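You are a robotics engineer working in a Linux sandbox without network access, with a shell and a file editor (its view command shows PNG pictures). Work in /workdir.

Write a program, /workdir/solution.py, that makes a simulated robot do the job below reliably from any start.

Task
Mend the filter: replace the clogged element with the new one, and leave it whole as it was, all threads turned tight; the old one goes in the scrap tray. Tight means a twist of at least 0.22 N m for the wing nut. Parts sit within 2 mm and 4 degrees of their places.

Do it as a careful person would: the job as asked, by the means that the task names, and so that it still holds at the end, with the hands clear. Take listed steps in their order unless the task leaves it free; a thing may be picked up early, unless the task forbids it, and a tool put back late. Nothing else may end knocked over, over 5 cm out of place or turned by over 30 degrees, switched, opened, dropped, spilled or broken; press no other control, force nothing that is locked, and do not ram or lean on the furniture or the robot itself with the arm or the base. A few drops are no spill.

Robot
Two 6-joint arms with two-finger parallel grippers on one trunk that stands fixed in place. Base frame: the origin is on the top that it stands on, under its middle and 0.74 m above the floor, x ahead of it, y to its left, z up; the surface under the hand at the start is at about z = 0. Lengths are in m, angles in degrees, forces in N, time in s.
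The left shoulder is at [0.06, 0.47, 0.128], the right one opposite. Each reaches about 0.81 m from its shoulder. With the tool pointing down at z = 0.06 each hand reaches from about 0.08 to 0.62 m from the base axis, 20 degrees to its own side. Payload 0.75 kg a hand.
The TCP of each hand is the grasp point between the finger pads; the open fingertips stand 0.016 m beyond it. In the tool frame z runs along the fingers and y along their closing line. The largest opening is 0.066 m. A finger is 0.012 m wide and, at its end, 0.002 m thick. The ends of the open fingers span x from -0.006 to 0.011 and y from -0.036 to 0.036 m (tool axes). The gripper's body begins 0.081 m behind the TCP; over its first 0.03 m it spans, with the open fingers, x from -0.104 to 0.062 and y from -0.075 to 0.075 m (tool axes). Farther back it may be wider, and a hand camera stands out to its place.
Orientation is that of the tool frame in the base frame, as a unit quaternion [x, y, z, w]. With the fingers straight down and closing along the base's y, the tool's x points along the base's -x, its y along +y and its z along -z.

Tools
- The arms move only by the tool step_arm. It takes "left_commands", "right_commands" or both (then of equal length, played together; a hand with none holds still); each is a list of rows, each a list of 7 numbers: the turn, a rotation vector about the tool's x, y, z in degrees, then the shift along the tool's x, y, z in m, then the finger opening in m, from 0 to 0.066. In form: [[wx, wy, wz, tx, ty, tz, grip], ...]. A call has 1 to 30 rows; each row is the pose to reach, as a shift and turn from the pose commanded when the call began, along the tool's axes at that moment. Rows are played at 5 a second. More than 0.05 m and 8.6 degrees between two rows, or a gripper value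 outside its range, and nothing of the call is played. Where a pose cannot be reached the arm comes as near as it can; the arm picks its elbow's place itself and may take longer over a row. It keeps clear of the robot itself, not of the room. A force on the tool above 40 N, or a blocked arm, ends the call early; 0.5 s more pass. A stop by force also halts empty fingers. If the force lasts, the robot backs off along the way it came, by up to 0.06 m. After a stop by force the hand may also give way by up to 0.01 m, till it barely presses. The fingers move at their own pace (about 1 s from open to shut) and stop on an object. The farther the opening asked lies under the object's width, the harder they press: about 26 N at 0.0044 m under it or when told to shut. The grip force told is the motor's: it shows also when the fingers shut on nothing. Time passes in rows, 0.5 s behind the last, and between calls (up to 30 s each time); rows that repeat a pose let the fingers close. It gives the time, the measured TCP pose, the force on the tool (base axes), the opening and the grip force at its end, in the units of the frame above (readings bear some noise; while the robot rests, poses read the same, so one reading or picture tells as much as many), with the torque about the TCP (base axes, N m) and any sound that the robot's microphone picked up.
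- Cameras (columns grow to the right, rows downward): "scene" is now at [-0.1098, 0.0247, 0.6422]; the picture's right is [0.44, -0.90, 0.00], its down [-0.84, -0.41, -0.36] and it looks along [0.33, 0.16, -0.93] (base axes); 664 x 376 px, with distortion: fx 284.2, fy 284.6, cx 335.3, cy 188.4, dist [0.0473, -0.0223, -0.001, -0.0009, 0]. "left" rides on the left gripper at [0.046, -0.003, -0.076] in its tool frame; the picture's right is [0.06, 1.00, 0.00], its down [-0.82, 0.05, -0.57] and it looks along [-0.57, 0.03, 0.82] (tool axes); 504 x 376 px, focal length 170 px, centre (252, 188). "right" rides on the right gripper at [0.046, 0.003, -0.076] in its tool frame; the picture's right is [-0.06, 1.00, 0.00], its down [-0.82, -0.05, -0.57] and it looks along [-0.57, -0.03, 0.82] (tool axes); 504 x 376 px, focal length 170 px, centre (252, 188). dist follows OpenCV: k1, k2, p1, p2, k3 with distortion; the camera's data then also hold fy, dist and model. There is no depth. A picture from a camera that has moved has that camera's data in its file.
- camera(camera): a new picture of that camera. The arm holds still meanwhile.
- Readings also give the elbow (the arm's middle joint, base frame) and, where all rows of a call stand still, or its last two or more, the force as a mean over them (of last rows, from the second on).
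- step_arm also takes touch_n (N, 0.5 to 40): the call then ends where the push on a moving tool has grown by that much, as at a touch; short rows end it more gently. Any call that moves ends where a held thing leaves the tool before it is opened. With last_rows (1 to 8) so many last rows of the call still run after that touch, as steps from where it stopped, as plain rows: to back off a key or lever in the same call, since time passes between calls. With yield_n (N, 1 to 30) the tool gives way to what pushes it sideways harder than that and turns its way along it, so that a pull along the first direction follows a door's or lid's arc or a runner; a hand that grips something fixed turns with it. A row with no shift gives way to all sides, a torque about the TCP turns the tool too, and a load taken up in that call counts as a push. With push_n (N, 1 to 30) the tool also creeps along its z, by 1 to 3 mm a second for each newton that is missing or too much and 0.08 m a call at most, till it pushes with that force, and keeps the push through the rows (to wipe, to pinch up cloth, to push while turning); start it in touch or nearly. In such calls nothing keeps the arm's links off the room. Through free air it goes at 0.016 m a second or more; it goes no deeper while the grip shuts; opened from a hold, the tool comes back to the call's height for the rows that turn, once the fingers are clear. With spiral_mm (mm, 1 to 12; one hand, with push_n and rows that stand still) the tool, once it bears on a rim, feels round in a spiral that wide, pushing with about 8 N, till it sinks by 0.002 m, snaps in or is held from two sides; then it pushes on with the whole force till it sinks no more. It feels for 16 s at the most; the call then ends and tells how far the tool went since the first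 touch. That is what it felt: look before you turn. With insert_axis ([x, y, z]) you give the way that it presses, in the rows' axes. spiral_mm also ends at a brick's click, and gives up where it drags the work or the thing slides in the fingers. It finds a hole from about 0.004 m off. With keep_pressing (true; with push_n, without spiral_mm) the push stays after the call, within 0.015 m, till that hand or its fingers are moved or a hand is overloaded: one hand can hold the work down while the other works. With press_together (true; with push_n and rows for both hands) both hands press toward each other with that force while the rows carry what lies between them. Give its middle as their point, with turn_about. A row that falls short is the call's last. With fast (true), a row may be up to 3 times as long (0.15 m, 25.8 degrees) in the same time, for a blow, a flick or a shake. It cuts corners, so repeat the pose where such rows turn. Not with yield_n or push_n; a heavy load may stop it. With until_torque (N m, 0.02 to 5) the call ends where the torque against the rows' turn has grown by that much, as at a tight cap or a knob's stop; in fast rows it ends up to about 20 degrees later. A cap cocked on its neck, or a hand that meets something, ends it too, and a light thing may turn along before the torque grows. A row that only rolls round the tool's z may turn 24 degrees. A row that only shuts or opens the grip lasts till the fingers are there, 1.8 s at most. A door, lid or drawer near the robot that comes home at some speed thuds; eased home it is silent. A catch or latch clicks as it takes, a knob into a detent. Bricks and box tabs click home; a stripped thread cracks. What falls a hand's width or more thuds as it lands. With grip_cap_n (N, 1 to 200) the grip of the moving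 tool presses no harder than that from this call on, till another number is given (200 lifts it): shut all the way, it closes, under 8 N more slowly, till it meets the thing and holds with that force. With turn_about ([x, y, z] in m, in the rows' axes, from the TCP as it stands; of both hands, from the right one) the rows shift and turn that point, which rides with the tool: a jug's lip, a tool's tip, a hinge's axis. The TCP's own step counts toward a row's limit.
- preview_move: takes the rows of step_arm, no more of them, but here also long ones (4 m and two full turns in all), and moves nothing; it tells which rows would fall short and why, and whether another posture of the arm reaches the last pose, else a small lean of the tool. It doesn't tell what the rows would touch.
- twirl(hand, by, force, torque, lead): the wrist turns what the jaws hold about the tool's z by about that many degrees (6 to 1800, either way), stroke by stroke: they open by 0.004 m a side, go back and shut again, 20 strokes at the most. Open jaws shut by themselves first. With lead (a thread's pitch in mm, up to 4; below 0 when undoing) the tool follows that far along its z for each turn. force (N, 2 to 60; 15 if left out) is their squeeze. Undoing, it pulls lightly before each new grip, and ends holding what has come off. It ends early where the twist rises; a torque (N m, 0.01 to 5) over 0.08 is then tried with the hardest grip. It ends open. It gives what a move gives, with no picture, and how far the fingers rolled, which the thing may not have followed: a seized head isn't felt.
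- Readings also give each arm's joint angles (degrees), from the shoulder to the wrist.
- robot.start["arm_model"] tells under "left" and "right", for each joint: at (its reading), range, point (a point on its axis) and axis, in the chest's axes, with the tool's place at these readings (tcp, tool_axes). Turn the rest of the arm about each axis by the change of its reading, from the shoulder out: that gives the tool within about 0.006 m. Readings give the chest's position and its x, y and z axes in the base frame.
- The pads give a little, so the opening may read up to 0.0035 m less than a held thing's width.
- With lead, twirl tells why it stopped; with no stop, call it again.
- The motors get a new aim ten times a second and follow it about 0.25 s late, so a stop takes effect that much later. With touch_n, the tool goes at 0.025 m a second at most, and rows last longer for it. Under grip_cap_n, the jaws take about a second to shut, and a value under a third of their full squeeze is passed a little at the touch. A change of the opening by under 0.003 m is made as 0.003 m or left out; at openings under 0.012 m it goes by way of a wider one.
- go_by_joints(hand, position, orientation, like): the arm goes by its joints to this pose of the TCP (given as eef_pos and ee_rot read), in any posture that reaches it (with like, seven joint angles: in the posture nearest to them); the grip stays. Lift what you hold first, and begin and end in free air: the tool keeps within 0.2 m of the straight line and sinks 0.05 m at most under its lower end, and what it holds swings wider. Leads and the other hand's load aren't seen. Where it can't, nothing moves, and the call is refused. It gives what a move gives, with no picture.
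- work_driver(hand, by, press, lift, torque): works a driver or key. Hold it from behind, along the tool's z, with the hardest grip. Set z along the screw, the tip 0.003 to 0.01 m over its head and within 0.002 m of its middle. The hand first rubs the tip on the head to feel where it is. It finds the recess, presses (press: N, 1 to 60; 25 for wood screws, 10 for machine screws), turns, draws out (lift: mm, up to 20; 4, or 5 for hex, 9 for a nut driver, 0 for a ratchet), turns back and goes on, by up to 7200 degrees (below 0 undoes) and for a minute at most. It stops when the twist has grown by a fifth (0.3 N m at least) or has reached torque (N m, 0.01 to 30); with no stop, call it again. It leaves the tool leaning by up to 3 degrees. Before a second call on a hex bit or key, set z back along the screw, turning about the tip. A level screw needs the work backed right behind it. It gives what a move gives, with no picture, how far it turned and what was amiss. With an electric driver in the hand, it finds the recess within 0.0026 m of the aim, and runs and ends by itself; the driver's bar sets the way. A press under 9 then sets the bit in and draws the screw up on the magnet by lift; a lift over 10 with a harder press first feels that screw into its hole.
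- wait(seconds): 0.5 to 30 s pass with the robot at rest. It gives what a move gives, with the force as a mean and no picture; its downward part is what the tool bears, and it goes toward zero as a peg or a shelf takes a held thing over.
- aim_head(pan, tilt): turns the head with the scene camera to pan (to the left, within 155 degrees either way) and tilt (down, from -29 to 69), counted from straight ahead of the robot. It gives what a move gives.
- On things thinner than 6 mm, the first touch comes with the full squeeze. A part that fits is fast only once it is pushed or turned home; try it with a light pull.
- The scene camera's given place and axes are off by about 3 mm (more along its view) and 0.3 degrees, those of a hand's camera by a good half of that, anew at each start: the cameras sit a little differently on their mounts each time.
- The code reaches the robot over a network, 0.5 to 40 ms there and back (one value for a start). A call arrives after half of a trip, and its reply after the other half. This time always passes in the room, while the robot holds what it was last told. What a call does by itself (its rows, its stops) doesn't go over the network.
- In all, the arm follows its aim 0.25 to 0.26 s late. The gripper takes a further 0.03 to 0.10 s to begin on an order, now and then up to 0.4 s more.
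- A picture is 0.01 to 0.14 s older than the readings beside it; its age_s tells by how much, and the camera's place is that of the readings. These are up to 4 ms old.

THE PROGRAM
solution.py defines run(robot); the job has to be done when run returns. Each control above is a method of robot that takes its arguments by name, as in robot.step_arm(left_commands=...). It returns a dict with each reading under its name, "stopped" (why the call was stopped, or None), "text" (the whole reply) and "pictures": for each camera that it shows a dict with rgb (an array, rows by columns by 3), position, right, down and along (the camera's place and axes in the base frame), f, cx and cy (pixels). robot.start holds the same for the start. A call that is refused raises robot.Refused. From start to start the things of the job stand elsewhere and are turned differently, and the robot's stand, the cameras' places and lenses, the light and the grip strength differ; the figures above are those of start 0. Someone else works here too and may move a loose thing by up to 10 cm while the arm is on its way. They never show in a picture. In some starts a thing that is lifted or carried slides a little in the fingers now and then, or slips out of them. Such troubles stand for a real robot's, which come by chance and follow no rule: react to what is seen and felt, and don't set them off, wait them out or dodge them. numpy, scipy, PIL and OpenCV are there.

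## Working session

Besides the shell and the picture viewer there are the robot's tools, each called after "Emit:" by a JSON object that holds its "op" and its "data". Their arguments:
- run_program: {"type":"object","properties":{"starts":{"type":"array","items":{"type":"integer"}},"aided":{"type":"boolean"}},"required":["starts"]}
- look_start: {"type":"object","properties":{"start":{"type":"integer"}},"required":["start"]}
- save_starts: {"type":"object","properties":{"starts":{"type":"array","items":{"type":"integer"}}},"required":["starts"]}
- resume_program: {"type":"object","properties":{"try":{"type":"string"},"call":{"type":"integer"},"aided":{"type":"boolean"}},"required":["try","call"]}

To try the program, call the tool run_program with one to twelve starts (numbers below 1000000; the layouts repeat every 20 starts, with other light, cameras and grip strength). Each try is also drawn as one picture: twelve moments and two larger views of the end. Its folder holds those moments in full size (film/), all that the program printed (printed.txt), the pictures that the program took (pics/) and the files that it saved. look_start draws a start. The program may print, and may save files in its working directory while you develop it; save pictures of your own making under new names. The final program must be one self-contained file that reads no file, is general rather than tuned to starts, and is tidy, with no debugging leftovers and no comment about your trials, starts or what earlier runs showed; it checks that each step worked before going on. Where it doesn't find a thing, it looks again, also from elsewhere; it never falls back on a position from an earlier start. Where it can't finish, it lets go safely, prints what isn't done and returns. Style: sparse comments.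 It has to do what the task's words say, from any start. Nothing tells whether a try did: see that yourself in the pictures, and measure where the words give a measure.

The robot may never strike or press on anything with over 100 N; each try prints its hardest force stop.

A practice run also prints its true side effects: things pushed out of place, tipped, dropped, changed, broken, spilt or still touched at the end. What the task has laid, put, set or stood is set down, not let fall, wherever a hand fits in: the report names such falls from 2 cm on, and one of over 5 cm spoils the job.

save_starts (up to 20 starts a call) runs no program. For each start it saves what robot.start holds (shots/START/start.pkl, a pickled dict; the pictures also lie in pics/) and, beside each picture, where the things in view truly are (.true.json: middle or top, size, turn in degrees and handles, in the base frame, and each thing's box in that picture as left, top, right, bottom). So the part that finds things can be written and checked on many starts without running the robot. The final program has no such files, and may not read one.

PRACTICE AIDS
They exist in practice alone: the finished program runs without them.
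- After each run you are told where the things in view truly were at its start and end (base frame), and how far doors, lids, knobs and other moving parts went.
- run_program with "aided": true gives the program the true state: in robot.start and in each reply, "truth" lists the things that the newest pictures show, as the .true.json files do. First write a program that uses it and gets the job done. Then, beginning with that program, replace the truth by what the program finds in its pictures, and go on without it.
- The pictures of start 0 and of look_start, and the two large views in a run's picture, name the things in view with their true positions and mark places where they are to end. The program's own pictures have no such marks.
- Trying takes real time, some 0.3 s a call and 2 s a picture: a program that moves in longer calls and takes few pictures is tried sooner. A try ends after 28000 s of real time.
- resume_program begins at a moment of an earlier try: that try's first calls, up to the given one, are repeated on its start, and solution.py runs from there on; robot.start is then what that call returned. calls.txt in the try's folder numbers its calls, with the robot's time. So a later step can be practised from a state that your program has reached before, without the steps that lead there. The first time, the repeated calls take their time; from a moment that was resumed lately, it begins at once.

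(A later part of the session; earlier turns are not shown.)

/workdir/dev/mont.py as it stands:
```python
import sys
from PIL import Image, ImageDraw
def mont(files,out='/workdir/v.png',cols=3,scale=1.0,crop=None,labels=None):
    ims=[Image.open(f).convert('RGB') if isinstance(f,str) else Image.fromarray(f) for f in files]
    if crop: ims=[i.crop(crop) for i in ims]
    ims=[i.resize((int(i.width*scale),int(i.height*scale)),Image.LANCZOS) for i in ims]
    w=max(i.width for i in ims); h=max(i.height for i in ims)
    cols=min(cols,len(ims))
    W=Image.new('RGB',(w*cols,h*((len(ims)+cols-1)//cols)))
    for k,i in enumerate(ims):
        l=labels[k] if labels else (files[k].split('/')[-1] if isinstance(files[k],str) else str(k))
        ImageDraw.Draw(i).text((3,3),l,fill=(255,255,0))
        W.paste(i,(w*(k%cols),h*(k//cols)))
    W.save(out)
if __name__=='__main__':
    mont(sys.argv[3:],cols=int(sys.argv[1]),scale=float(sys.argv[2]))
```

Emit:
{"op": "run_program", "data": {"starts": [1301,1302,1303,1308,1309,1310,1313,1315,1316,1317,1319,1320]}}

```text
start 1301: the program ran to its end; ended at 519 s after 306 calls; force stops 0; side effects: none; picture: runs/062_start1301/film.png
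truly, at the start (base frame, m): new element middle [0.196, -0.11, 0.028], turned 138.0 degrees; filter cover middle [0.36, -0.12, 0.067], turned -90.0 degrees; wing nut middle [0.36, -0.12, 0.116], turned -90.0 degrees; scrap tray top [0.363, 0.004, 0.004], turned 82.0 degrees; gauging probe middle [0.27, 0.37, 0.066], turned -90.0 degrees; probe slide middle [0.409, 0.432, 0.079], slid to 0.0 (shut 0.0, open 0.042); swing arm middle [0.423, 0.447, 0.08], turned to 80.0 degrees (shut 0.0, open 80.0); probe leaflet middle [0.619, 0.54, 0.133], turned -90.0 degrees; scrap tray middle [0.363, 0.004, 0.015], turned 82.0 degrees; copper test workpiece middle [0.36, 0.73, 0.008], turned -90.0 degrees; filter leaflet middle [0.588, -0.115, 0.133], turned -100.0 degrees
truly, at the end (base frame, m): filter cover middle [0.36, -0.12, 0.067], turned -90.0 degrees; wing nut middle [0.36, -0.12, 0.116], turned -74.0 degrees; clogged element middle [0.359, 0.004, 0.032], turned 45.0 degrees; scrap tray top [0.363, 0.004, 0.004], turned 82.0 degrees; gauging probe middle [0.27, 0.37, 0.066], turned -90.0 degrees; probe slide middle [0.409, 0.432, 0.079], slid to 0.0 (shut 0.0, open 0.042); swing arm middle [0.423, 0.447, 0.08], turned to 80.0 degrees (shut 0.0, open 80.0); copper test workpiece middle [0.36, 0.73, 0.008], turned -90.0 degrees; probe leaflet middle [0.619, 0.54, 0.133], turned -90.0 degrees
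truly, parts that move: probe slide slides from 0 (shut) to 42 (open) mm: 0 at the start, 0 to 0 on the way, 0 at the end; swing arm turns from 0 (shut) to 80 (open) degrees: 80 at the start, 80 to 80 on the way, 80 at the end
The filter is mended and the clogged element is in the scrap tray.

start 1302: the program ran to its end; ended at 516 s after 301 calls; force stops 0; side effects: none; picture: runs/062_start1302/film.png
truly, at the start (base frame, m): new element middle [0.099, -0.188, 0.028], turned 12.0 degrees; filter cover middle [0.26, -0.22, 0.067], turned -90.0 degrees; wing nut middle [0.26, -0.22, 0.116], turned -90.0 degrees; scrap tray top [0.155, 0.072, 0.004], turned -112.0 degrees; swing arm middle [0.323, 0.347, 0.08], turned to 80.0 degrees (shut 0.0, open 80.0); probe slide middle [0.309, 0.332, 0.079], slid to 0.0 (shut 0.0, open 0.042); probe leaflet middle [0.519, 0.44, 0.133], turned -90.0 degrees; gauging probe middle [0.17, 0.27, 0.066], turned -90.0 degrees; copper test workpiece middle [0.26, 0.63, 0.008], turned -90.0 degrees; filter leaflet middle [0.454, -0.111, 0.133], turned -92.0 degrees
truly, at the end (base frame, m): filter cover middle [0.26, -0.22, 0.067], turned -90.0 degrees; wing nut middle [0.26, -0.22, 0.116], turned -76.0 degrees; clogged element middle [0.157, 0.075, 0.032], turned -90.0 degrees; scrap tray top [0.155, 0.072, 0.004], turned -112.0 degrees; swing arm middle [0.323, 0.347, 0.08], turned to 80.0 degrees (shut 0.0, open 80.0); probe slide middle [0.309, 0.332, 0.079], slid to 0.0 (shut 0.0, open 0.042); gauging probe middle [0.17, 0.27, 0.066], turned -90.0 degrees; probe leaflet middle [0.519, 0.44, 0.133], turned -90.0 degrees; copper test workpiece middle [0.26, 0.63, 0.008], turned -90.0 degrees
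truly, parts that move: swing arm turns from 0 (shut) to 80 (open) degrees: 80 at the start, 80 to 80 on the way, 80 at the end; probe slide slides from 0 (shut) to 42 (open) mm: 0 at the start, 0 to 0 on the way, 0 at the end
The filter is mended and the clogged element is in the scrap tray.

start 1303: the program ran to its end; ended at 532 s after 319 calls; force stops 0; side effects: none; picture: runs/062_start1303/film.png
truly, at the start (base frame, m): new element middle [0.404, 0.043, 0.028], turned 153.0 degrees; filter cover middle [0.36, -0.12, 0.067], turned -90.0 degrees; wing nut middle [0.36, -0.12, 0.116], turned -90.0 degrees; scrap tray top [0.218, 0.115, 0.004], turned -50.0 degrees; scrap tray middle [0.218, 0.115, 0.015], turned -50.0 degrees; filter leaflet middle [0.586, -0.069, 0.133], turned -90.0 degrees; gauging probe middle [0.27, 0.37, 0.066], turned -90.0 degrees; probe slide middle [0.409, 0.432, 0.079], slid to 0.0 (shut 0.0, open 0.042)
truly, at the end (base frame, m): new element middle [0.361, -0.12, 0.062], turned 168.0 degrees; filter cover middle [0.36, -0.12, 0.067], turned -89.0 degrees; wing nut middle [0.36, -0.12, 0.116], turned -75.0 degrees; clogged element middle [0.217, 0.115, 0.032], turned -49.0 degrees; scrap tray top [0.218, 0.115, 0.004], turned -50.0 degrees; gauging probe middle [0.27, 0.37, 0.066], turned -90.0 degrees; probe slide middle [0.409, 0.432, 0.079], slid to 0.0 (shut 0.0, open 0.042); swing arm middle [0.423, 0.447, 0.08], turned to 80.0 degrees (shut 0.0, open 80.0); copper test workpiece middle [0.36, 0.73, 0.008], turned -90.0 degrees; probe leaflet middle [0.619, 0.54, 0.133], turned -90.0 degrees
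truly, parts that move: probe slide slides from 0 (shut) to 42 (open) mm: 0 at the start, 0 to 0 on the way, 0 at the end; swing arm turns from 0 (shut) to 80 (open) degrees: 80 at the start, 80 to 80 on the way, 80 at the end
The filter is mended and the clogged element is in the scrap tray.

start 1308: the program ran to its end; ended at 543 s after 311 calls; force stops 0; side effects: none; picture: runs/062_start1308/film.png
truly, at the start (base frame, m): new element middle [0.1, -0.13, 0.028], turned 159.0 degrees; filter cover middle [0.26, -0.17, 0.067], turned -90.0 degrees; wing nut middle [0.26, -0.17, 0.116], turned -90.0 degrees; scrap tray top [0.259, 0.008, 0.004], turned -77.0 degrees; swing arm middle [0.323, 0.397, 0.08], turned to 80.0 degrees (shut 0.0, open 80.0); probe slide middle [0.309, 0.382, 0.079], slid to 0.0 (shut 0.0, open 0.042); gauging probe middle [0.17, 0.32, 0.066], turned -90.0 degrees; probe leaflet middle [0.519, 0.49, 0.133], turned -90.0 degrees; copper test workpiece middle [0.26, 0.68, 0.008], turned -90.0 degrees; filter leaflet middle [0.505, -0.18, 0.133], turned -88.0 degrees
truly, at the end (base frame, m): filter cover middle [0.26, -0.17, 0.067], turned -88.0 degrees; wing nut middle [0.26, -0.17, 0.116], turned -73.0 degrees; clogged element middle [0.258, 0.009, 0.032], turned -89.0 degrees; scrap tray top [0.259, 0.008, 0.004], turned -77.0 degrees; swing arm middle [0.323, 0.397, 0.08], turned to 80.0 degrees (shut 0.0, open 80.0); probe slide middle [0.309, 0.382, 0.079], slid to 0.0 (shut 0.0, open 0.042); gauging probe middle [0.17, 0.32, 0.066], turned -90.0 degrees; probe leaflet middle [0.519, 0.49, 0.133], turned -90.0 degrees; copper test workpiece middle [0.26, 0.68, 0.008], turned -90.0 degrees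; filter leaflet middle [0.505, -0.18, 0.133], turned -88.0 degrees
truly, parts that move: swing arm turns from 0 (shut) to 80 (open) degrees: 80 at the start, 80 to 80 on the way, 80 at the end; probe slide slides from 0 (shut) to 42 (open) mm: 0 at the start, 0 to 0 on the way, 0 at the end
Trouble: the collar slipped out of the fingers.
The filter is mended and the clogged element is in the scrap tray.

start 1309: the program ran to its end; ended at 541 s after 316 calls; force stops 0; side effects: none; picture: runs/062_start1309/film.png
truly, at the start (base frame, m): new element middle [0.223, 0.072, 0.028], turned 132.0 degrees; filter cover middle [0.36, -0.12, 0.067], turned -90.0 degrees; wing nut middle [0.36, -0.12, 0.116], turned -90.0 degrees; scrap tray top [0.383, 0.057, 0.004], turned -173.0 degrees; scrap tray middle [0.383, 0.057, 0.015], turned -173.0 degrees; filter leaflet middle [0.599, -0.151, 0.133], turned -94.0 degrees; gauging probe middle [0.27, 0.37, 0.066], turned -90.0 degrees; probe slide middle [0.409, 0.432, 0.079], slid to 0.0 (shut 0.0, open 0.042)
truly, at the end (base frame, m): new element middle [0.36, -0.119, 0.062], turned 127.0 degrees; filter cover middle [0.36, -0.119, 0.067], turned -89.0 degrees; wing nut middle [0.36, -0.12, 0.116], turned -78.0 degrees; clogged element middle [0.384, 0.059, 0.032], turned -92.0 degrees; scrap tray top [0.383, 0.057, 0.004], turned -173.0 degrees; gauging probe middle [0.27, 0.37, 0.066], turned -90.0 degrees; probe slide middle [0.409, 0.432, 0.079], slid to 0.0 (shut 0.0, open 0.042); swing arm middle [0.423, 0.447, 0.08], turned to 80.0 degrees (shut 0.0, open 80.0); copper test workpiece middle [0.36, 0.73, 0.008], turned -90.0 degrees; probe leaflet middle [0.619, 0.54,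 0.133], turned -90.0 degrees
truly, parts that move: probe slide slides from 0 (shut) to 42 (open) mm: 0 at the start, 0 to 0 on the way, 0 at the end; swing arm turns from 0 (shut) to 80 (open) degrees: 80 at the start, 80 to 80 on the way, 80 at the end
The filter is mended and the clogged element is in the scrap tray.

start 1310: the program ran to its end; ended at 516 s after 303 calls; force stops 0; side effects: none; picture: runs/062_start1310/film.png
truly, at the start (base frame, m): new element middle [0.122, -0.027, 0.028], turned -24.0 degrees; filter cover middle [0.31, -0.07, 0.067], turned -90.0 degrees; wing nut middle [0.31, -0.07, 0.116], turned -90.0 degrees; scrap tray top [0.207, 0.196, 0.004], turned -58.0 degrees; scrap tray middle [0.207, 0.196, 0.015], turned -58.0 degrees; filter leaflet middle [0.534, 0.001, 0.133], turned -96.0 degrees; gauging probe middle [0.22, 0.42, 0.066], turned -90.0 degrees; probe slide middle [0.359, 0.482, 0.079], slid to 0.0 (shut 0.0, open 0.042); swing arm middle [0.373, 0.497, 0.08], turned to 80.0 degrees (shut 0.0, open 80.0)
truly, at the end (base frame, m): filter cover middle [0.311, -0.07, 0.067], turned -89.0 degrees; wing nut middle [0.31, -0.07, 0.116], turned -72.0 degrees; clogged element middle [0.206, 0.2, 0.032], turned -90.0 degrees; scrap tray top [0.207, 0.196, 0.004], turned -58.0 degrees; gauging probe middle [0.22, 0.42, 0.066], turned -90.0 degrees; probe slide middle [0.359, 0.482, 0.079], slid to 0.0 (shut 0.0, open 0.042); swing arm middle [0.373, 0.497, 0.08], turned to 80.0 degrees (shut 0.0, open 80.0); probe leaflet middle [0.569, 0.59, 0.133], turned -90.0 degrees; scrap tray middle [0.207, 0.196, 0.015], turned -58.0 degrees; copper test workpiece middle [0.31, 0.78, 0.008],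 turned -90.0 degrees
truly, parts that move: probe slide slides from 0 (shut) to 42 (open) mm: 0 at the start, 0 to 0 on the way, 0 at the end; swing arm turns from 0 (shut) to 80 (open) degrees: 80 at the start, 80 to 80 on the way, 80 at the end
The filter is mended and the clogged element is in the scrap tray.

start 1313: the program ran to its end; ended at 431 s after 254 calls; force stops 0; side effects: none; picture: runs/062_start1313/film.png
truly, at the start (base frame, m): new element middle [0.235, 0.067, 0.028], turned 117.0 degrees; filter cover middle [0.31, -0.07, 0.067], turned -90.0 degrees; wing nut middle [0.31, -0.07, 0.116], turned -90.0 degrees; scrap tray top [0.249, 0.207, 0.004], turned -104.0 degrees; scrap tray middle [0.249, 0.207, 0.015], turned -104.0 degrees; gauging probe middle [0.22, 0.42, 0.066], turned -90.0 degrees; filter leaflet middle [0.517, -0.103, 0.133], turned -81.0 degrees; probe slide middle [0.359, 0.482, 0.079], slid to 0.0 (shut 0.0, open 0.042); swing arm middle [0.373, 0.497, 0.08], turned to 80.0 degrees (shut 0.0, open 80.0)
truly, at the end (base frame, m): new element middle [0.31, -0.071, 0.062], turned 85.0 degrees; element collar middle [0.31, -0.07, 0.095], turned -90.0 degrees; filter cover middle [0.178, 0.016, 0.039], turned 64.0 degrees; wing nut middle [0.312, -0.21, 0.01], turned 134.0 degrees; clogged element middle [0.251, 0.213, 0.032], turned -99.0 degrees; scrap tray top [0.249, 0.207, 0.004], turned -104.0 degrees; gauging probe middle [0.22, 0.42, 0.066], turned -90.0 degrees; probe slide middle [0.359, 0.482, 0.079], slid to 0.0 (shut 0.0, open 0.042); swing arm middle [0.373, 0.497, 0.08], turned to 80.0 degrees (shut 0.0, open 80.0); probe leaflet middle [0.569, 0.59, 0.133], turned -90.0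 degrees; scrap tray middle [0.249, 0.207, 0.015], turned -104.0 degrees; copper test workpiece middle [0.31, 0.78, 0.008], turned -90.0 degrees
truly, parts that move: probe slide slides from 0 (shut) to 42 (open) mm: 0 at the start, 0 to 0 on the way, 0 at the end; swing arm turns from 0 (shut) to 80 (open) degrees: 80 at the start, 80 to 80 on the way, 80 at the end
Trouble: the cover slipped out of the fingers.
Trouble: it found no way there; nothing moved.
Trouble: the right arm was held up on its way.
Trouble: the right arm was held up on its way.
Trouble: the right arm was held up on its way.
Trouble: the right arm was held up on its way.
Trouble: the right arm was held up on its way.
Trouble: the right arm was held up on its way.
Not done: the cover isn't fitted; the wing nut isn't fitted; the wing nut isn't tight.

start 1315: the program ran to its end; ended at 502 s after 298 calls; force stops 0; side effects: none; picture: runs/062_start1315/film.png
truly, at the start (base frame, m): new element middle [0.337, -0.008, 0.028], turned 123.0 degrees; filter cover middle [0.36, -0.12, 0.067], turned -90.0 degrees; wing nut middle [0.36, -0.12, 0.116], turned -90.0 degrees; scrap tray top [0.252, 0.154, 0.004], turned -86.0 degrees; scrap tray middle [0.252, 0.154, 0.015], turned -86.0 degrees; gauging probe middle [0.27, 0.37, 0.066], turned -90.0 degrees; filter leaflet middle [0.608, -0.124, 0.133], turned -86.0 degrees; probe slide middle [0.409, 0.432, 0.079], slid to 0.0 (shut 0.0, open 0.042); swing arm middle [0.423, 0.447, 0.08], turned to 80.0 degrees (shut 0.0, open 80.0)
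truly, at the end (base frame, m): new element middle [0.361, -0.12, 0.062], turned 123.0 degrees; filter cover middle [0.36, -0.119, 0.067], turned -90.0 degrees; wing nut middle [0.36, -0.12, 0.116], turned -75.0 degrees; clogged element middle [0.25, 0.155, 0.032], turned -60.0 degrees; scrap tray top [0.252, 0.154, 0.004], turned -86.0 degrees; gauging probe middle [0.27, 0.37, 0.066], turned -90.0 degrees; probe slide middle [0.409, 0.432, 0.079], slid to 0.0 (shut 0.0, open 0.042); swing arm middle [0.423, 0.447, 0.08], turned to 80.0 degrees (shut 0.0, open 80.0); copper test workpiece middle [0.36, 0.73, 0.008], turned -90.0 degrees; probe leaflet middle [0.619, 0.54, 0.133], turned -90.0 degrees; scrap tray middle [0.252, 0.154, 0.015], turned -86.0 degrees
truly, parts that move: probe slide slides from 0 (shut) to 42 (open) mm: 0 at the start, 0 to 0 on the way, 0 at the end; swing arm turns from 0 (shut) to 80 (open) degrees: 80 at the start, 80 to 80 on the way, 80 at the end
The filter is mended and the clogged element is in the scrap tray.

start 1316: the program ran to its end; ended at 584 s after 319 calls; force stops 0; side effects: none; picture: runs/062_start1316/film.png
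truly, at the start (base frame, m): new element middle [0.169, -0.055, 0.028], turned -115.0 degrees; filter cover middle [0.31, -0.12, 0.067], turned -90.0 degrees; wing nut middle [0.31, -0.12, 0.116], turned -90.0 degrees; scrap tray top [0.299, 0.187, 0.004], turned -75.0 degrees; scrap tray middle [0.299, 0.187, 0.015], turned -75.0 degrees; filter leaflet middle [0.539, -0.113, 0.133], turned -85.0 degrees; gauging probe middle [0.22, 0.37, 0.066], turned -90.0 degrees; probe slide middle [0.359, 0.432, 0.079], slid to 0.0 (shut 0.0, open 0.042); swing arm middle [0.373, 0.447, 0.08], turned to 80.0 degrees (shut 0.0, open 80.0)
truly, at the end (base frame, m): new element middle [0.31, -0.12, 0.062], turned -116.0 degrees; filter cover middle [0.31, -0.119, 0.067], turned -43.0 degrees; wing nut middle [0.31, -0.12, 0.116], turned 106.0 degrees; clogged element middle [0.298, 0.19, 0.032], turned -106.0 degrees; scrap tray top [0.299, 0.187, 0.004], turned -75.0 degrees; probe slide middle [0.359, 0.432, 0.079], slid to 0.0 (shut 0.0, open 0.042); swing arm middle [0.373, 0.447, 0.08], turned to 80.0 degrees (shut 0.0, open 80.0); gauging probe middle [0.22, 0.37, 0.066], turned -90.0 degrees; probe leaflet middle [0.569, 0.54, 0.133], turned -90.0 degrees; copper test workpiece middle [0.31, 0.73, 0.008], turned -90.0 degrees; scrap tray middle [0.299, 0.187, 0.015], turned -75.0 degrees
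truly, parts that move: probe slide slides from 0 (shut) to 42 (open) mm: 0 at the start, 0 to 0 on the way, 0 at the end; swing arm turns from 0 (shut) to 80 (open) degrees: 80 at the start, 80 to 80 on the way, 80 at the end
Trouble: the cover slipped out of the fingers.
Trouble: the cover slipped out of the fingers.
The filter is mended and the clogged element is in the scrap tray.

start 1317: the program ran to its end; ended at 509 s after 301 calls; force stops 0; side effects: none; picture: runs/062_start1317/film.png
truly, at the start (base frame, m): new element middle [0.33, -0.227, 0.028], turned -105.0 degrees; filter cover middle [0.31, -0.12, 0.067], turned -90.0 degrees; wing nut middle [0.31, -0.12, 0.116], turned -90.0 degrees; scrap tray top [0.307, 0.106, 0.004], turned -121.0 degrees; swing arm middle [0.373, 0.447, 0.08], turned to 80.0 degrees (shut 0.0, open 80.0); probe slide middle [0.359, 0.432, 0.079], slid to 0.0 (shut 0.0, open 0.042); probe leaflet middle [0.569, 0.54, 0.133], turned -90.0 degrees; filter leaflet middle [0.532, -0.225, 0.133], turned -95.0 degrees; gauging probe middle [0.22, 0.37, 0.066], turned -90.0 degrees; copper test workpiece middle [0.31, 0.73, 0.008], turned -90.0 degrees; scrap tray middle [0.307, 0.106, 0.015], turned -121.0 degrees
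truly, at the end (base frame, m): filter cover middle [0.31, -0.12, 0.067], turned -87.0 degrees; wing nut middle [0.31, -0.12, 0.116], turned -73.0 degrees; clogged element middle [0.31, 0.108, 0.032], turned -90.0 degrees; scrap tray top [0.307, 0.106, 0.004], turned -121.0 degrees; probe slide middle [0.359, 0.432, 0.079], slid to 0.0 (shut 0.0, open 0.042); swing arm middle [0.373, 0.447, 0.08], turned to 80.0 degrees (shut 0.0, open 80.0); gauging probe middle [0.22, 0.37, 0.066], turned -90.0 degrees; probe leaflet middle [0.569, 0.54, 0.133], turned -90.0 degrees; copper test workpiece middle [0.31, 0.73, 0.008], turned -90.0 degrees; filter leaflet middle [0.532, -0.225, 0.133], turned -95.0 degrees
truly, parts that move: swing arm turns from 0 (shut) to 80 (open) degrees: 80 at the start, 80 to 80 on the way, 80 at the end; probe slide slides from 0 (shut) to 42 (open) mm: 0 at the start, 0 to 0 on the way, 0 at the end
The filter is mended and the clogged element is in the scrap tray.

start 1319: the program ran to its end; ended at 425 s after 254 calls; force stops 0; side effects: filter nut is still touched; picture: runs/062_start1319/film.png
truly, at the start (base frame, m): new element middle [0.124, -0.135, 0.028], turned 96.0 degrees; filter cover middle [0.26, -0.17, 0.067], turned -90.0 degrees; wing nut middle [0.26, -0.17, 0.116], turned -90.0 degrees; scrap tray top [0.249, 0.108, 0.004], turned -82.0 degrees; swing arm middle [0.323, 0.397, 0.08], turned to 80.0 degrees (shut 0.0, open 80.0); probe leaflet middle [0.519, 0.49, 0.133], turned -90.0 degrees; probe slide middle [0.309, 0.382, 0.079], slid to 0.0 (shut 0.0, open 0.042); filter leaflet middle [0.482, -0.176, 0.133], turned -79.0 degrees; gauging probe middle [0.17, 0.32, 0.066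], turned -90.0 degrees; copper test workpiece middle [0.26, 0.68, 0.008], turned -90.0 degrees
truly, at the end (base frame, m): filter cover middle [0.26, -0.17, 0.067], turned -90.0 degrees; wing nut middle [0.297, -0.309, 0.038], turned -150.0 degrees; clogged element middle [0.249, 0.108, 0.032], turned -77.0 degrees; scrap tray top [0.249, 0.108, 0.004], turned -82.0 degrees; filter leaflet middle [0.482, -0.176, 0.133], turned -79.0 degrees; swing arm middle [0.323, 0.397, 0.08], turned to 80.0 degrees (shut 0.0, open 80.0); probe slide middle [0.309, 0.382, 0.079], slid to 0.0 (shut 0.0, open 0.042); gauging probe middle [0.17, 0.32, 0.066], turned -90.0 degrees; probe leaflet middle [0.519, 0.49, 0.133], turned -90.0 degrees; copper test workpiece middle [0.26, 0.68, 0.008], turned -90.0 degrees; scrap tray middle [0.249, 0.108, 0.015], turned -82.0 degrees
truly, parts that move: swing arm turns from 0 (shut) to 80 (open) degrees: 80 at the start, 80 to 80 on the way, 80 at the end; probe slide slides from 0 (shut) to 42 (open) mm: 0 at the start, 0 to 0 on the way, 0 at the end
Trouble: the wing nut slipped out of the fingers.
Trouble: the right arm can't reach [ 0.3  -0.31  0.01].
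Trouble: the right arm can't reach [ 0.3  -0.31  0.01].
Trouble: the right arm can't reach [ 0.3  -0.31  0.01].
Trouble: the right arm can't reach [ 0.3  -0.31  0.01].
Trouble: the right arm can't reach [ 0.3  -0.31  0.01].
Trouble: the right arm can't reach [ 0.3  -0.31  0.01].
Trouble: the right arm can't reach [ 0.3  -0.31  0.01].
Trouble: the right arm can't reach [ 0.3  -0.31  0.01].
Not done: the wing nut isn't fitted; the wing nut isn't tight.

start 1320: the program ran to its end; ended at 534 s after 317 calls; force stops 0; side effects: none; picture: runs/062_start1320/film.png
truly, at the start (base frame, m): new element middle [0.288, 0.066, 0.028], turned -68.0 degrees; filter cover middle [0.31, -0.07, 0.067], turned -90.0 degrees; wing nut middle [0.31, -0.07, 0.116], turned -90.0 degrees; scrap tray top [0.217, 0.201, 0.004], turned -66.0 degrees; scrap tray middle [0.217, 0.201, 0.015], turned -66.0 degrees; filter leaflet middle [0.512, -0.035, 0.133], turned -96.0 degrees; gauging probe middle [0.22, 0.42, 0.066], turned -90.0 degrees; probe slide middle [0.359, 0.482, 0.079], slid to 0.0 (shut 0.0, open 0.042); swing arm middle [0.373, 0.497, 0.08], turned to 80.0 degrees (shut 0.0, open 80.0)
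truly, at the end (base frame, m): new element middle [0.31, -0.069, 0.062], turned -98.0 degrees; filter cover middle [0.31, -0.069, 0.067], turned -90.0 degrees; wing nut middle [0.31, -0.07, 0.116], turned -72.0 degrees; clogged element middle [0.214, 0.203, 0.032], turned -30.0 degrees; scrap tray top [0.217, 0.201, 0.004], turned -66.0 degrees; gauging probe middle [0.22, 0.42, 0.066], turned -90.0 degrees; probe slide middle [0.359, 0.482, 0.079], slid to 0.0 (shut 0.0, open 0.042); swing arm middle [0.373, 0.497, 0.08], turned to 80.0 degrees (shut 0.0, open 80.0); probe leaflet middle [0.569, 0.59, 0.133], turned -90.0 degrees; scrap tray middle [0.217, 0.201, 0.015], turned -66.0 degrees; copper test workpiece middle [0.31, 0.78, 0.008], turned -90.0 degrees
truly, parts that move: probe slide slides from 0 (shut) to 42 (open) mm: 0 at the start, 0 to 0 on the way, 0 at the end; swing arm turns from 0 (shut) to 80 (open) degrees: 80 at the start, 80 to 80 on the way, 80 at the end
The filter is mended and the clogged element is in the scrap tray.
```

View /workdir/runs/062_start1313/film.png

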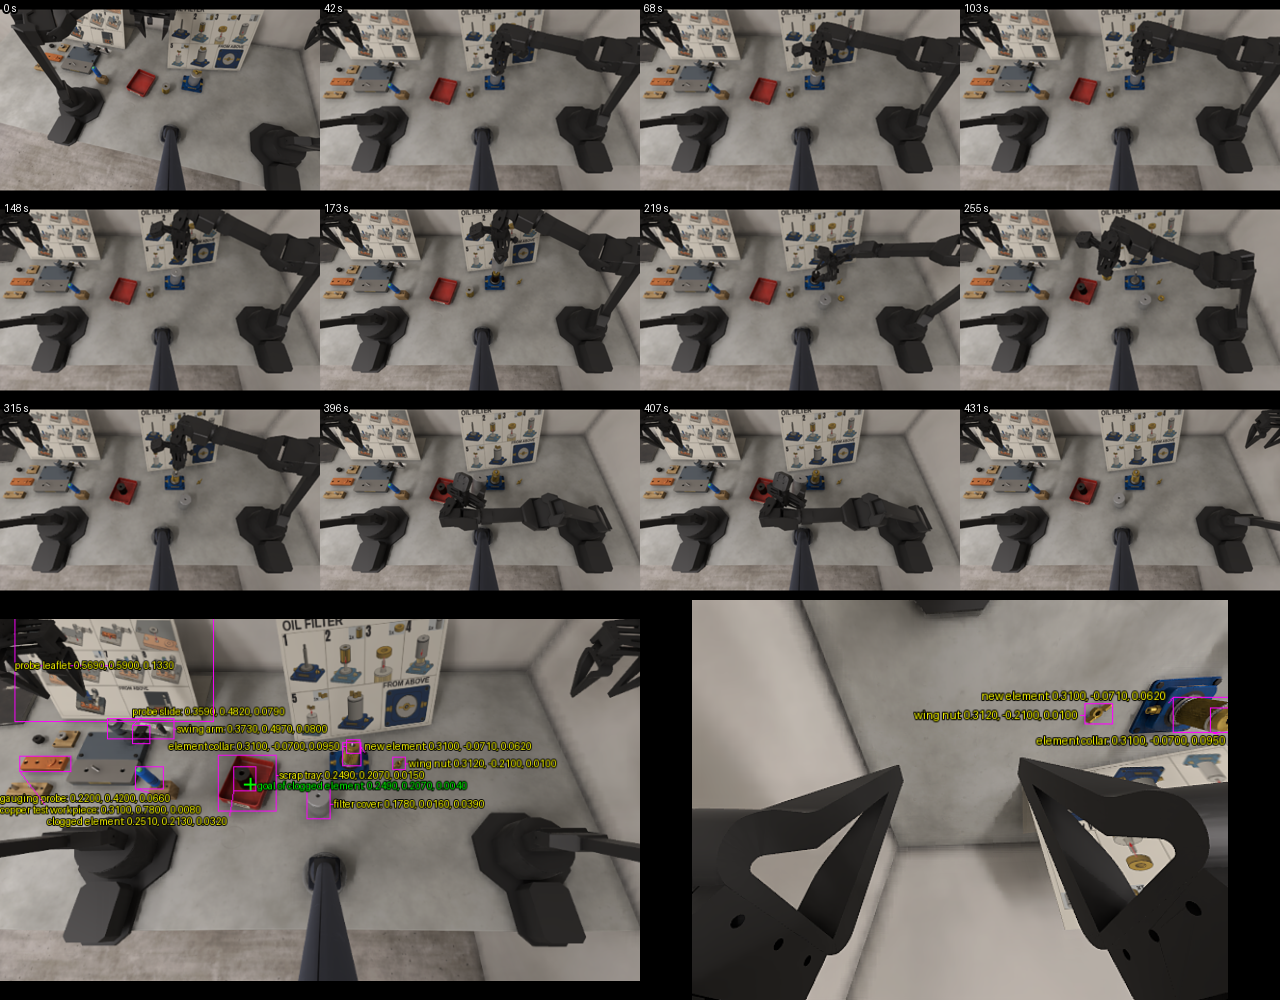

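```bash
cd /workdir && tail -62 runs/062_start1313/calls.txt | tr '\n' ';'; echo; tail -50 runs/062_start1319/calls.txt | tr '\n' ';'; echo; cat dev/rp.py
```

```text
192 326.0 s camera;193 328.0 s step_arm;194 328.0 s camera;195 331.7 s step_arm;196 331.7 s camera;197 333.7 s step_arm;198 333.7 s camera;199 336.4 s step_arm;200 337.8 s step_arm;201 340.6 s step_arm;202 341.3 s go_by_joints;203 342.4 s step_arm;204 343.2 s step_arm;205 345.3 s step_arm;206 345.3 s camera;207 363.5 s camera;208 368.9 s step_arm;209 368.9 s camera;210 371.2 s step_arm;211 371.2 s camera;212 374.9 s step_arm;213 376.3 s step_arm;214 379.0 s step_arm;215 379.0 s camera;216 385.8 s step_arm;217 388.1 s step_arm;218 390.3 s step_arm;219 391.0 s step_arm;220 391.0 s camera;221 393.1 s step_arm;222 393.8 s go_by_joints;223 395.7 s step_arm;224 396.4 s step_arm;225 396.5 s camera;226 398.4 s step_arm;227 399.1 s go_by_joints;228 401.0 s step_arm;229 401.8 s step_arm;230 401.8 s camera;231 403.6 s step_arm;232 404.4 s go_by_joints;233 406.3 s step_arm;234 407.0 s step_arm;235 407.1 s camera;236 409.3 s step_arm;237 410.0 s go_by_joints;238 411.9 s step_arm;239 412.6 s step_arm;240 412.7 s camera;241 414.5 s step_arm;242 415.2 s go_by_joints;243 417.2 s step_arm;244 417.9 s step_arm;245 417.9 s camera;246 419.7 s step_arm;247 420.5 s go_by_joints;248 421.9 s step_arm;249 422.6 s go_by_joints;250 423.4 s step_arm;251 424.3 s step_arm;252 426.2 s step_arm;253 431.4 s step_arm;
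205 339.8 s step_arm;206 341.9 s step_arm;207 342.6 s go_by_joints;208 343.7 s step_arm;209 345.8 s step_arm;210 346.6 s step_arm;211 348.7 s step_arm;212 348.7 s camera;213 361.6 s camera;214 367.9 s step_arm;215 367.9 s camera;216 371.5 s step_arm;217 371.5 s camera;218 376.5 s step_arm;219 377.6 s step_arm;220 378.7 s step_arm;221 381.4 s step_arm;222 381.4 s camera;223 387.0 s step_arm;224 387.0 s camera;225 389.8 s step_arm;226 390.5 s step_arm;227 390.5 s camera;228 393.2 s step_arm;229 393.3 s camera;230 396.0 s step_arm;231 396.7 s step_arm;232 396.7 s camera;233 399.5 s step_arm;234 399.5 s camera;235 402.3 s step_arm;236 403.0 s step_arm;237 403.1 s camera;238 405.8 s step_arm;239 405.8 s camera;240 408.5 s step_arm;241 409.2 s step_arm;242 409.3 s camera;243 412.1 s step_arm;244 412.1 s camera;245 414.9 s step_arm;246 415.6 s step_arm;247 415.6 s camera;248 418.5 s step_arm;249 418.5 s camera;250 421.3 s step_arm;251 422.0 s step_arm;252 422.0 s camera;253 424.9 s step_arm;254 424.9 s camera;
from vis import *
@functools.lru_cache(1)
def log_of(run): return pickle.load(open(f'/workdir/runs/{run}/log.pkl','rb'))
def job_at(run,call):
    """Job in the last marked state before this call, and the log."""
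    d=f'/workdir/runs/{run}'; L=log_of(run)
    import re
    marks=[(int(m.group(1)),m.group(2)) for m in re.finditer(r'^\[(\d+)\] == (\S+)',open(d+'/out.txt').read(),re.M)]
    tag=[t for c,t in marks if c<=call][-1]
    s=pickle.load(open(f'{d}/state_{tag}.pkl','rb'))
    class R: start=L[0][1] if 'left' in L[0][1].get('pictures',{}) else pickle.load(open('/workdir/shots/0/start.pkl','rb'))
    job=Job(R)
    for n,(p,h,l,f) in s['things'].items(): t=getattr(job,n); t.pose,t.held,t.level,t.fallen=p,h,l,f
    job.stack=[getattr(job,n) for n in s['stack']]; job.loose=[getattr(job,n) for n in s['loose']]; job.__dict__.update(s['rest'])
    for side,(dd,load) in s['hands'].items():
        h=getattr(job,side); h.__dict__.update(dd); h.load=getattr(job,load[0]) if load else None
    return job,L
def pic_at(job,L,call):
    o=L[call][1]
    class R:
        def camera(s,**k): return o
    if 'scene' in o['pictures']: job.robot=R(); return job.scene()
    h=job.right if 'right' in o['pictures'] else job.left
    h.robot=R(); h.read([x for n,x in L[:call] if 'right_eef_pos' in x][-1]); return h.look()
```

```bash
cd /workdir && ./mk e11
```

```text
(no output)
```

Emit:
{"op": "run_program", "data": {"starts": [1313,1319]}}

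```text
start 1313: the program ran to its end; ended at 626 s after 364 calls; force stops 0; side effects: none; picture: runs/063_start1313/film.png
truly, at the start (base frame, m): new element middle [0.235, 0.067, 0.028], turned 117.0 degrees; filter cover middle [0.31, -0.07, 0.067], turned -90.0 degrees; wing nut middle [0.31, -0.07, 0.116], turned -90.0 degrees; scrap tray top [0.249, 0.207, 0.004], turned -104.0 degrees; scrap tray middle [0.249, 0.207, 0.015], turned -104.0 degrees; gauging probe middle [0.22, 0.42, 0.066], turned -90.0 degrees; filter leaflet middle [0.517, -0.103, 0.133], turned -81.0 degrees; probe slide middle [0.359, 0.482, 0.079], slid to 0.0 (shut 0.0, open 0.042); swing arm middle [0.373, 0.497, 0.08], turned to 80.0 degrees (shut 0.0, open 80.0)
truly, at the end (base frame, m): new element middle [0.309, -0.07, 0.062], turned 100.0 degrees; filter cover middle [0.31, -0.069, 0.067], turned -85.0 degrees; wing nut middle [0.31, -0.07, 0.116], turned -76.0 degrees; clogged element middle [0.251, 0.211, 0.032], turned -45.0 degrees; scrap tray top [0.249, 0.207, 0.004], turned -104.0 degrees; gauging probe middle [0.22, 0.42, 0.066], turned -90.0 degrees; probe slide middle [0.359, 0.482, 0.079], slid to 0.0 (shut 0.0, open 0.042); swing arm middle [0.373, 0.497, 0.08], turned to 80.0 degrees (shut 0.0, open 80.0); probe leaflet middle [0.569, 0.59, 0.133], turned -90.0 degrees; scrap tray middle [0.249, 0.207, 0.015], turned -104.0 degrees; copper test workpiece middle [0.31, 0.78, 0.008], turned -90.0 degrees
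truly, parts that move: probe slide slides from 0 (shut) to 42 (open) mm: 0 at the start, 0 to 0 on the way, 0 at the end; swing arm turns from 0 (shut) to 80 (open) degrees: 80 at the start, 80 to 80 on the way, 80 at the end

start 1319: the program ran to its end; ended at 521 s after 304 calls; force stops 0; side effects: none; picture: runs/063_start1319/film.png
truly, at the start (base frame, m): new element middle [0.124, -0.135, 0.028], turned 96.0 degrees; filter cover middle [0.26, -0.17, 0.067], turned -90.0 degrees; wing nut middle [0.26, -0.17, 0.116], turned -90.0 degrees; scrap tray top [0.249, 0.108, 0.004], turned -82.0 degrees; swing arm middle [0.323, 0.397, 0.08], turned to 80.0 degrees (shut 0.0, open 80.0); probe leaflet middle [0.519, 0.49, 0.133], turned -90.0 degrees; probe slide middle [0.309, 0.382, 0.079], slid to 0.0 (shut 0.0, open 0.042); filter leaflet middle [0.482, -0.176, 0.133], turned -79.0 degrees; gauging probe middle [0.17, 0.32, 0.066], turned -90.0 degrees; copper test workpiece middle [0.26, 0.68, 0.008], turned -90.0 degrees
truly, at the end (base frame, m): filter cover middle [0.26, -0.17, 0.067], turned -90.0 degrees; wing nut middle [0.26, -0.17, 0.116], turned -87.0 degrees; clogged element middle [0.253, 0.118, 0.032], turned -79.0 degrees; scrap tray top [0.249, 0.108, 0.004], turned -82.0 degrees; swing arm middle [0.323, 0.397, 0.08], turned to 80.0 degrees (shut 0.0, open 80.0); probe slide middle [0.309, 0.382, 0.079], slid to 0.0 (shut 0.0, open 0.042); gauging probe middle [0.17, 0.32, 0.066], turned -90.0 degrees; probe leaflet middle [0.519, 0.49, 0.133], turned -90.0 degrees; copper test workpiece middle [0.26, 0.68, 0.008], turned -90.0 degrees; filter leaflet middle [0.482, -0.176, 0.133], turned -79.0 degrees
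truly, parts that move: swing arm turns from 0 (shut) to 80 (open) degrees: 80 at the start, 80 to 80 on the way, 80 at the end; probe slide slides from 0 (shut) to 42 (open) mm: 0 at the start, 0 to 0 on the way, 0 at the end
```

```bash
cd /workdir && cp final_062.py solution.py; for s in 1313 1319; do echo "=== $s"; W=260 ./o 063_start$s "Trouble|seen|search|closed|park|draw|stop|==|sound|load|lowered" | grep -v "as much as\|survey" | tail -42; done
```

```text
=== 1313
[218] stop: row 5 : the held thing left the tool; the commanded pose is now the measured one
[219] Trouble: the cover slipped out of the fingers.
[219] == 15t 360.2 529.317
[224] search cover [(0.749, 0.673, (0.0), ([ 333.32, -211.19, 0.09, -1.19, 0.88, -0. ])), (0.179, 0.361, (0.099), ([309.1 , -31.66, 127.87, 85.25, 36.12, 35.7 ]))]
[224] == 16 366.7 547.245
[227] seen cover 0.8 0.79 [0.03 1.28 0. ] [ 333.57 -209.69 -1.81 -0.87 0.54 0. ]
[229] seen cover 0.78 0.63 [-0.32 0.36 0. ] [ 333.87 -209.32 -0.42 -0.86 -0.37 -0. ]
[231] closed cover 0.055 0.056 [ 0.86 -1.1 68.08]
[232] stop: row 5 : the held thing left the tool; the commanded pose is now the measured one
[233] Trouble: the cover slipped out of the fingers.
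[233] == 17t 390.2 573.043
[238] search cover [(0.743, 0.669, (0.0), ([ 332.03, -212.57, -0.15, -1.06, 0.86, -0. ])), (0.112, 0.431, (0.099), ([307.09, -35.85, 127.94, 83.67, 42.41, 41.57]))]
[238] == 18 397.0 590.51
[241] seen cover 0.79 0.74 [-0.3 0.78 0. ] [ 331.81 -211.61 -2.24 -0.8 0.76 0. ]
[243] seen cover 0.83 0.67 [0.04 0.6 0. ] [ 332.65 -210.97 -0.57 -0.73 -0.42 -0. ]
[245] closed cover 0.055 0.056 [ 1.4 -1.4 68.15]
[246] == 19 419.5 613.735
[248] load cover 0.74 [ 1.44 -0.05 -0.84 -0.85 -0.27 0. ] 0.77 [ 1.71 -0.14 -1.08 -0.99 -0.54 0. ]
[252] lowered [-1.81 1.02 -2.84] [0.5, 0.7, 2.1]
[253] lowered [ 1.16 -1.1 0.74] [2.0, 0.9, 11.9]
[258] == 20 439.7 635.399
[261] seen wing nut 0.8 0.94 [-0.59 2.1 0. ] [ 171.96 -126.96 0.29 -0.03 -0.05 89.96]
[263] seen wing nut 0.77 0.86 [-0.13 0.15 0. ] [ 171.83 -126.81 0.53 -0.03 -0.03 89.99]
[266] closed wing nut 0.017 0.017 [-1.34 -5.51 15.61]
[267] == 21 453.1 651.151
[269] load wing nut 0.79 [ 1.04 -0.04 0.13 -0.36 0.11 1.25] 0.84 [ 1.92 0.02 -1.1 -0.36 -0.23 1.57]
[274] lowered [-0.44 0.23 -1.19] [2.1, 2.2, 12.9]
[277] == 22 469.9 672.347
[282] closed wing nut 0.017 0.017 [-0.63 0.34 19.61]
[287] closed wing nut 0.017 0.017 [ 1.64 -0.15 18.21]
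[295] closed wing nut 0.017 0.017 [-0.21 0.56 18.41]
[301] closed wing nut 0.017 0.017 [ 0.27 0.06 17.52]
[308] closed wing nut 0.016 0.017 [-0.4 0.48 21.09]
[314] closed wing nut 0.017 0.017 [ 0.15 -0. 18.89]
[321] closed wing nut 0.017 0.017 [ 0.13 0.11 21.04]
[327] closed wing nut 0.017 0.017 [-2.11 0.31 20.84]
[333] closed wing nut 0.017 0.017 [-1.02 0.3 20.1 ]
[339] closed wing nut 0.017 0.017 [-1.17 0.12 20.19]
[340] stop: row 22 : the torque grew by the amount asked; the commanded pose is now the measured one
[348] closed wing nut 0.016 0.017 [-0.81 -0.84 21.28]
[349] stop: row 5 : the torque grew by the amount asked; the commanded pose is now the measured one
[362] == 23 621.5 886.858
=== 1319
[151] lowered [ 0.09 2.27 -2.17] [0.8, 2.5, 6.0]
[156] == 10 272.5 409.87
[159] seen collar 0.84 0.9 [-0.41 -1.18 0. ] [ 143.88 -229.13 -0.9 -0. -0.01 -0. ]
[161] seen collar 0.83 0.74 [ 0.38 -0.1 0. ] [ 144.25 -229.22 -0.3 0. 0.02 0. ]
[163] closed collar 0.032 0.033 [-0.03 -0.34 16.56]
[164] == 11 284.5 425.847
[166] load collar 0.59 [-0.62 0.14 0.16 -0.12 -0.07 -0. ] 0.78 [-1.35 0.04 1.82 -0.18 -1.89 -0. ]
[169] lowered [-0.14 0.57 -5.33] [0.2, -0.3, 1.8]
[170] lowered [ 0.18 1.04 -2.46] [1.4, 0.7, 6.5]
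[175] == 12 301.3 448.194
[178] seen cover 0.77 0.57 [-0.41 0.45 0. ] [ 263.84 -307.62 -0.19 -0.18 0.06 0. ]
[180] seen cover 0.79 0.67 [ 0.25 -0.08 0. ] [ 263.96 -307.61 1.23 -0.05 0.25 0. ]
[182] closed cover 0.055 0.056 [ 0.24 0.96 68.42]
[183] == 13 313.3 465.144
[185] load cover 0.66 [-0.71 -0.04 0.17 -0.13 0.14 0. ] 0.71 [-0.87 -0.13 0.28 -0.33 0.32 0. ]
[188] lowered [-0.31 0.04 -6.44] [0.2, 0.4, 1.8]
[190] lowered [ 0.6 0.7 -0.06] [-0.6, -0.9, 0.2]
[195] == 14 332.2 492.747
[198] seen wing nut 0.74 0.89 [-0.08 0.36 0. ] [204.2 -27.58 0. 0.04 0. 90.67]
[200] seen wing nut 0.74 0.76 [ 0.03 -0.73 0. ] [204.24 -28.31 -0.55 -0.03 -0.02 89.63]
[202] closed wing nut 0.017 0.017 [-1.13 -0.04 15.07]
[203] == 15 344.7 512.173
[205] load wing nut 0.45 [-0.31 0.15 -0. 0.13 -0.02 0.24] 0.66 [ 0.14 0.18 6.22 -0.09 2.09 0.39]
[214] lowered [ 0.32 -0.09 2.42] [0.3, 2.8, -1.6]
[216] lowered [ 0.02 -0.29 2.64] [-1.4, 0.1, -1.8]
[218] lowered [0.23 0.21 2.45] [2.5, 3.3, 0.1]
[219] load wing nut 0.56 [ 0.07 -0.1 0.01 0.26 0.05 -0.77] 0.73 [-1.04 -0.22 2.65 0.24 2.28 -0.49]
[222] == 16 370.6 556.473
[226] closed wing nut 0.017 0.017 [ 1.11 0.25 22. ]
[231] closed wing nut 0.017 0.017 [-1.05 -0.14 20.8 ]
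[237] closed wing nut 0.017 0.017 [-1.03 0.07 18.43]
[243] closed wing nut 0.017 0.017 [-0.73 -0.08 20.12]
[250] closed wing nut 0.017 0.017 [ 1.19 0.08 19.34]
[257] closed wing nut 0.017 0.017 [ 0.15 -0.2 20.59]
[263] closed wing nut 0.017 0.017 [ 0.07 0.14 20.97]
[269] closed wing nut 0.017 0.017 [ 1.17 0.65 20.4 ]
[275] closed wing nut 0.017 0.017 [ 0.17 0.31 20.66]
[281] closed wing nut 0.017 0.017 [ 0.7 0.12 21.2 ]
[282] stop: row 24 : the torque grew by the amount asked; the commanded pose is now the measured one
[290] closed wing nut 0.017 0.017 [-1.24 0.24 19.71]
[291] stop: row 6 : the torque grew by the amount asked; the commanded pose is now the measured one
[302] == 17 517.6 764.93
```

```bash
cd /workdir && grep proof runs/063_start1319/out.txt | cut -c1-80; grep -E "stroke" runs/063_start1319/out.txt | tail -2 | cut -c1-120; sed -n 160,192p runs/062_start1313/calls.txt | tr '\n' ';'; echo; grep camera runs/062_start1313/calls.txt | awk '{print $1}' | tail -22 | tr '\n' ' '; echo; F=$(ls runs/062_start1313/pics/*.png | tail -22 | head -16); python3 dev/mont.py 4 0.7 $F
```

```text
[293]   proof -19.645 [-0.18  0.32  0.27] 0.12
[294]   proof -17.62 [-0.19  0.06  0.4 ] 0.12
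[295]   proof -15.897 [-0.24  0.04  0.55] 0.12
[296]   proof -14.321 [-0.35 -0.01  0.66] 0.12
[297]   proof -12.968 [-0.28  0.08  0.69] 0.12
[298]   proof -10.965 [-0.07  0.37  0.66] 0.12
[283] stroke 180 True 105.144 [-3.0, -3.2, 0.3] [ 0.11 -0.05 -0.08] 492.6
[292] stroke 180 True 104.794 [0.2, -0.4, -1.0] [0.12 0.19 0.04] 504.4
160 272.9 s step_arm;161 272.9 s camera;162 275.7 s step_arm;163 277.3 s step_arm;164 279.8 s step_arm;165 282.4 s step_arm;166 282.4 s camera;167 284.7 s step_arm;168 285.8 s step_arm;169 288.1 s step_arm;170 292.7 s step_arm;171 293.4 s step_arm;172 294.9 s step_arm;173 296.9 s step_arm;174 296.9 s camera;175 298.9 s step_arm;176 298.9 s camera;177 303.5 s step_arm;178 303.5 s camera;179 305.6 s step_arm;180 305.7 s camera;181 307.8 s step_arm;182 308.9 s step_arm;183 311.7 s step_arm;184 314.8 s step_arm;185 314.9 s camera;186 317.0 s step_arm;187 319.2 s step_arm;188 321.6 s step_arm;189 322.3 s step_arm;190 324.2 s step_arm;191 326.0 s step_arm;192 326.0 s camera;
161 166 174 176 178 180 185 192 194 196 198 206 207 209 211 215 220 225 230 235 240 245 
```

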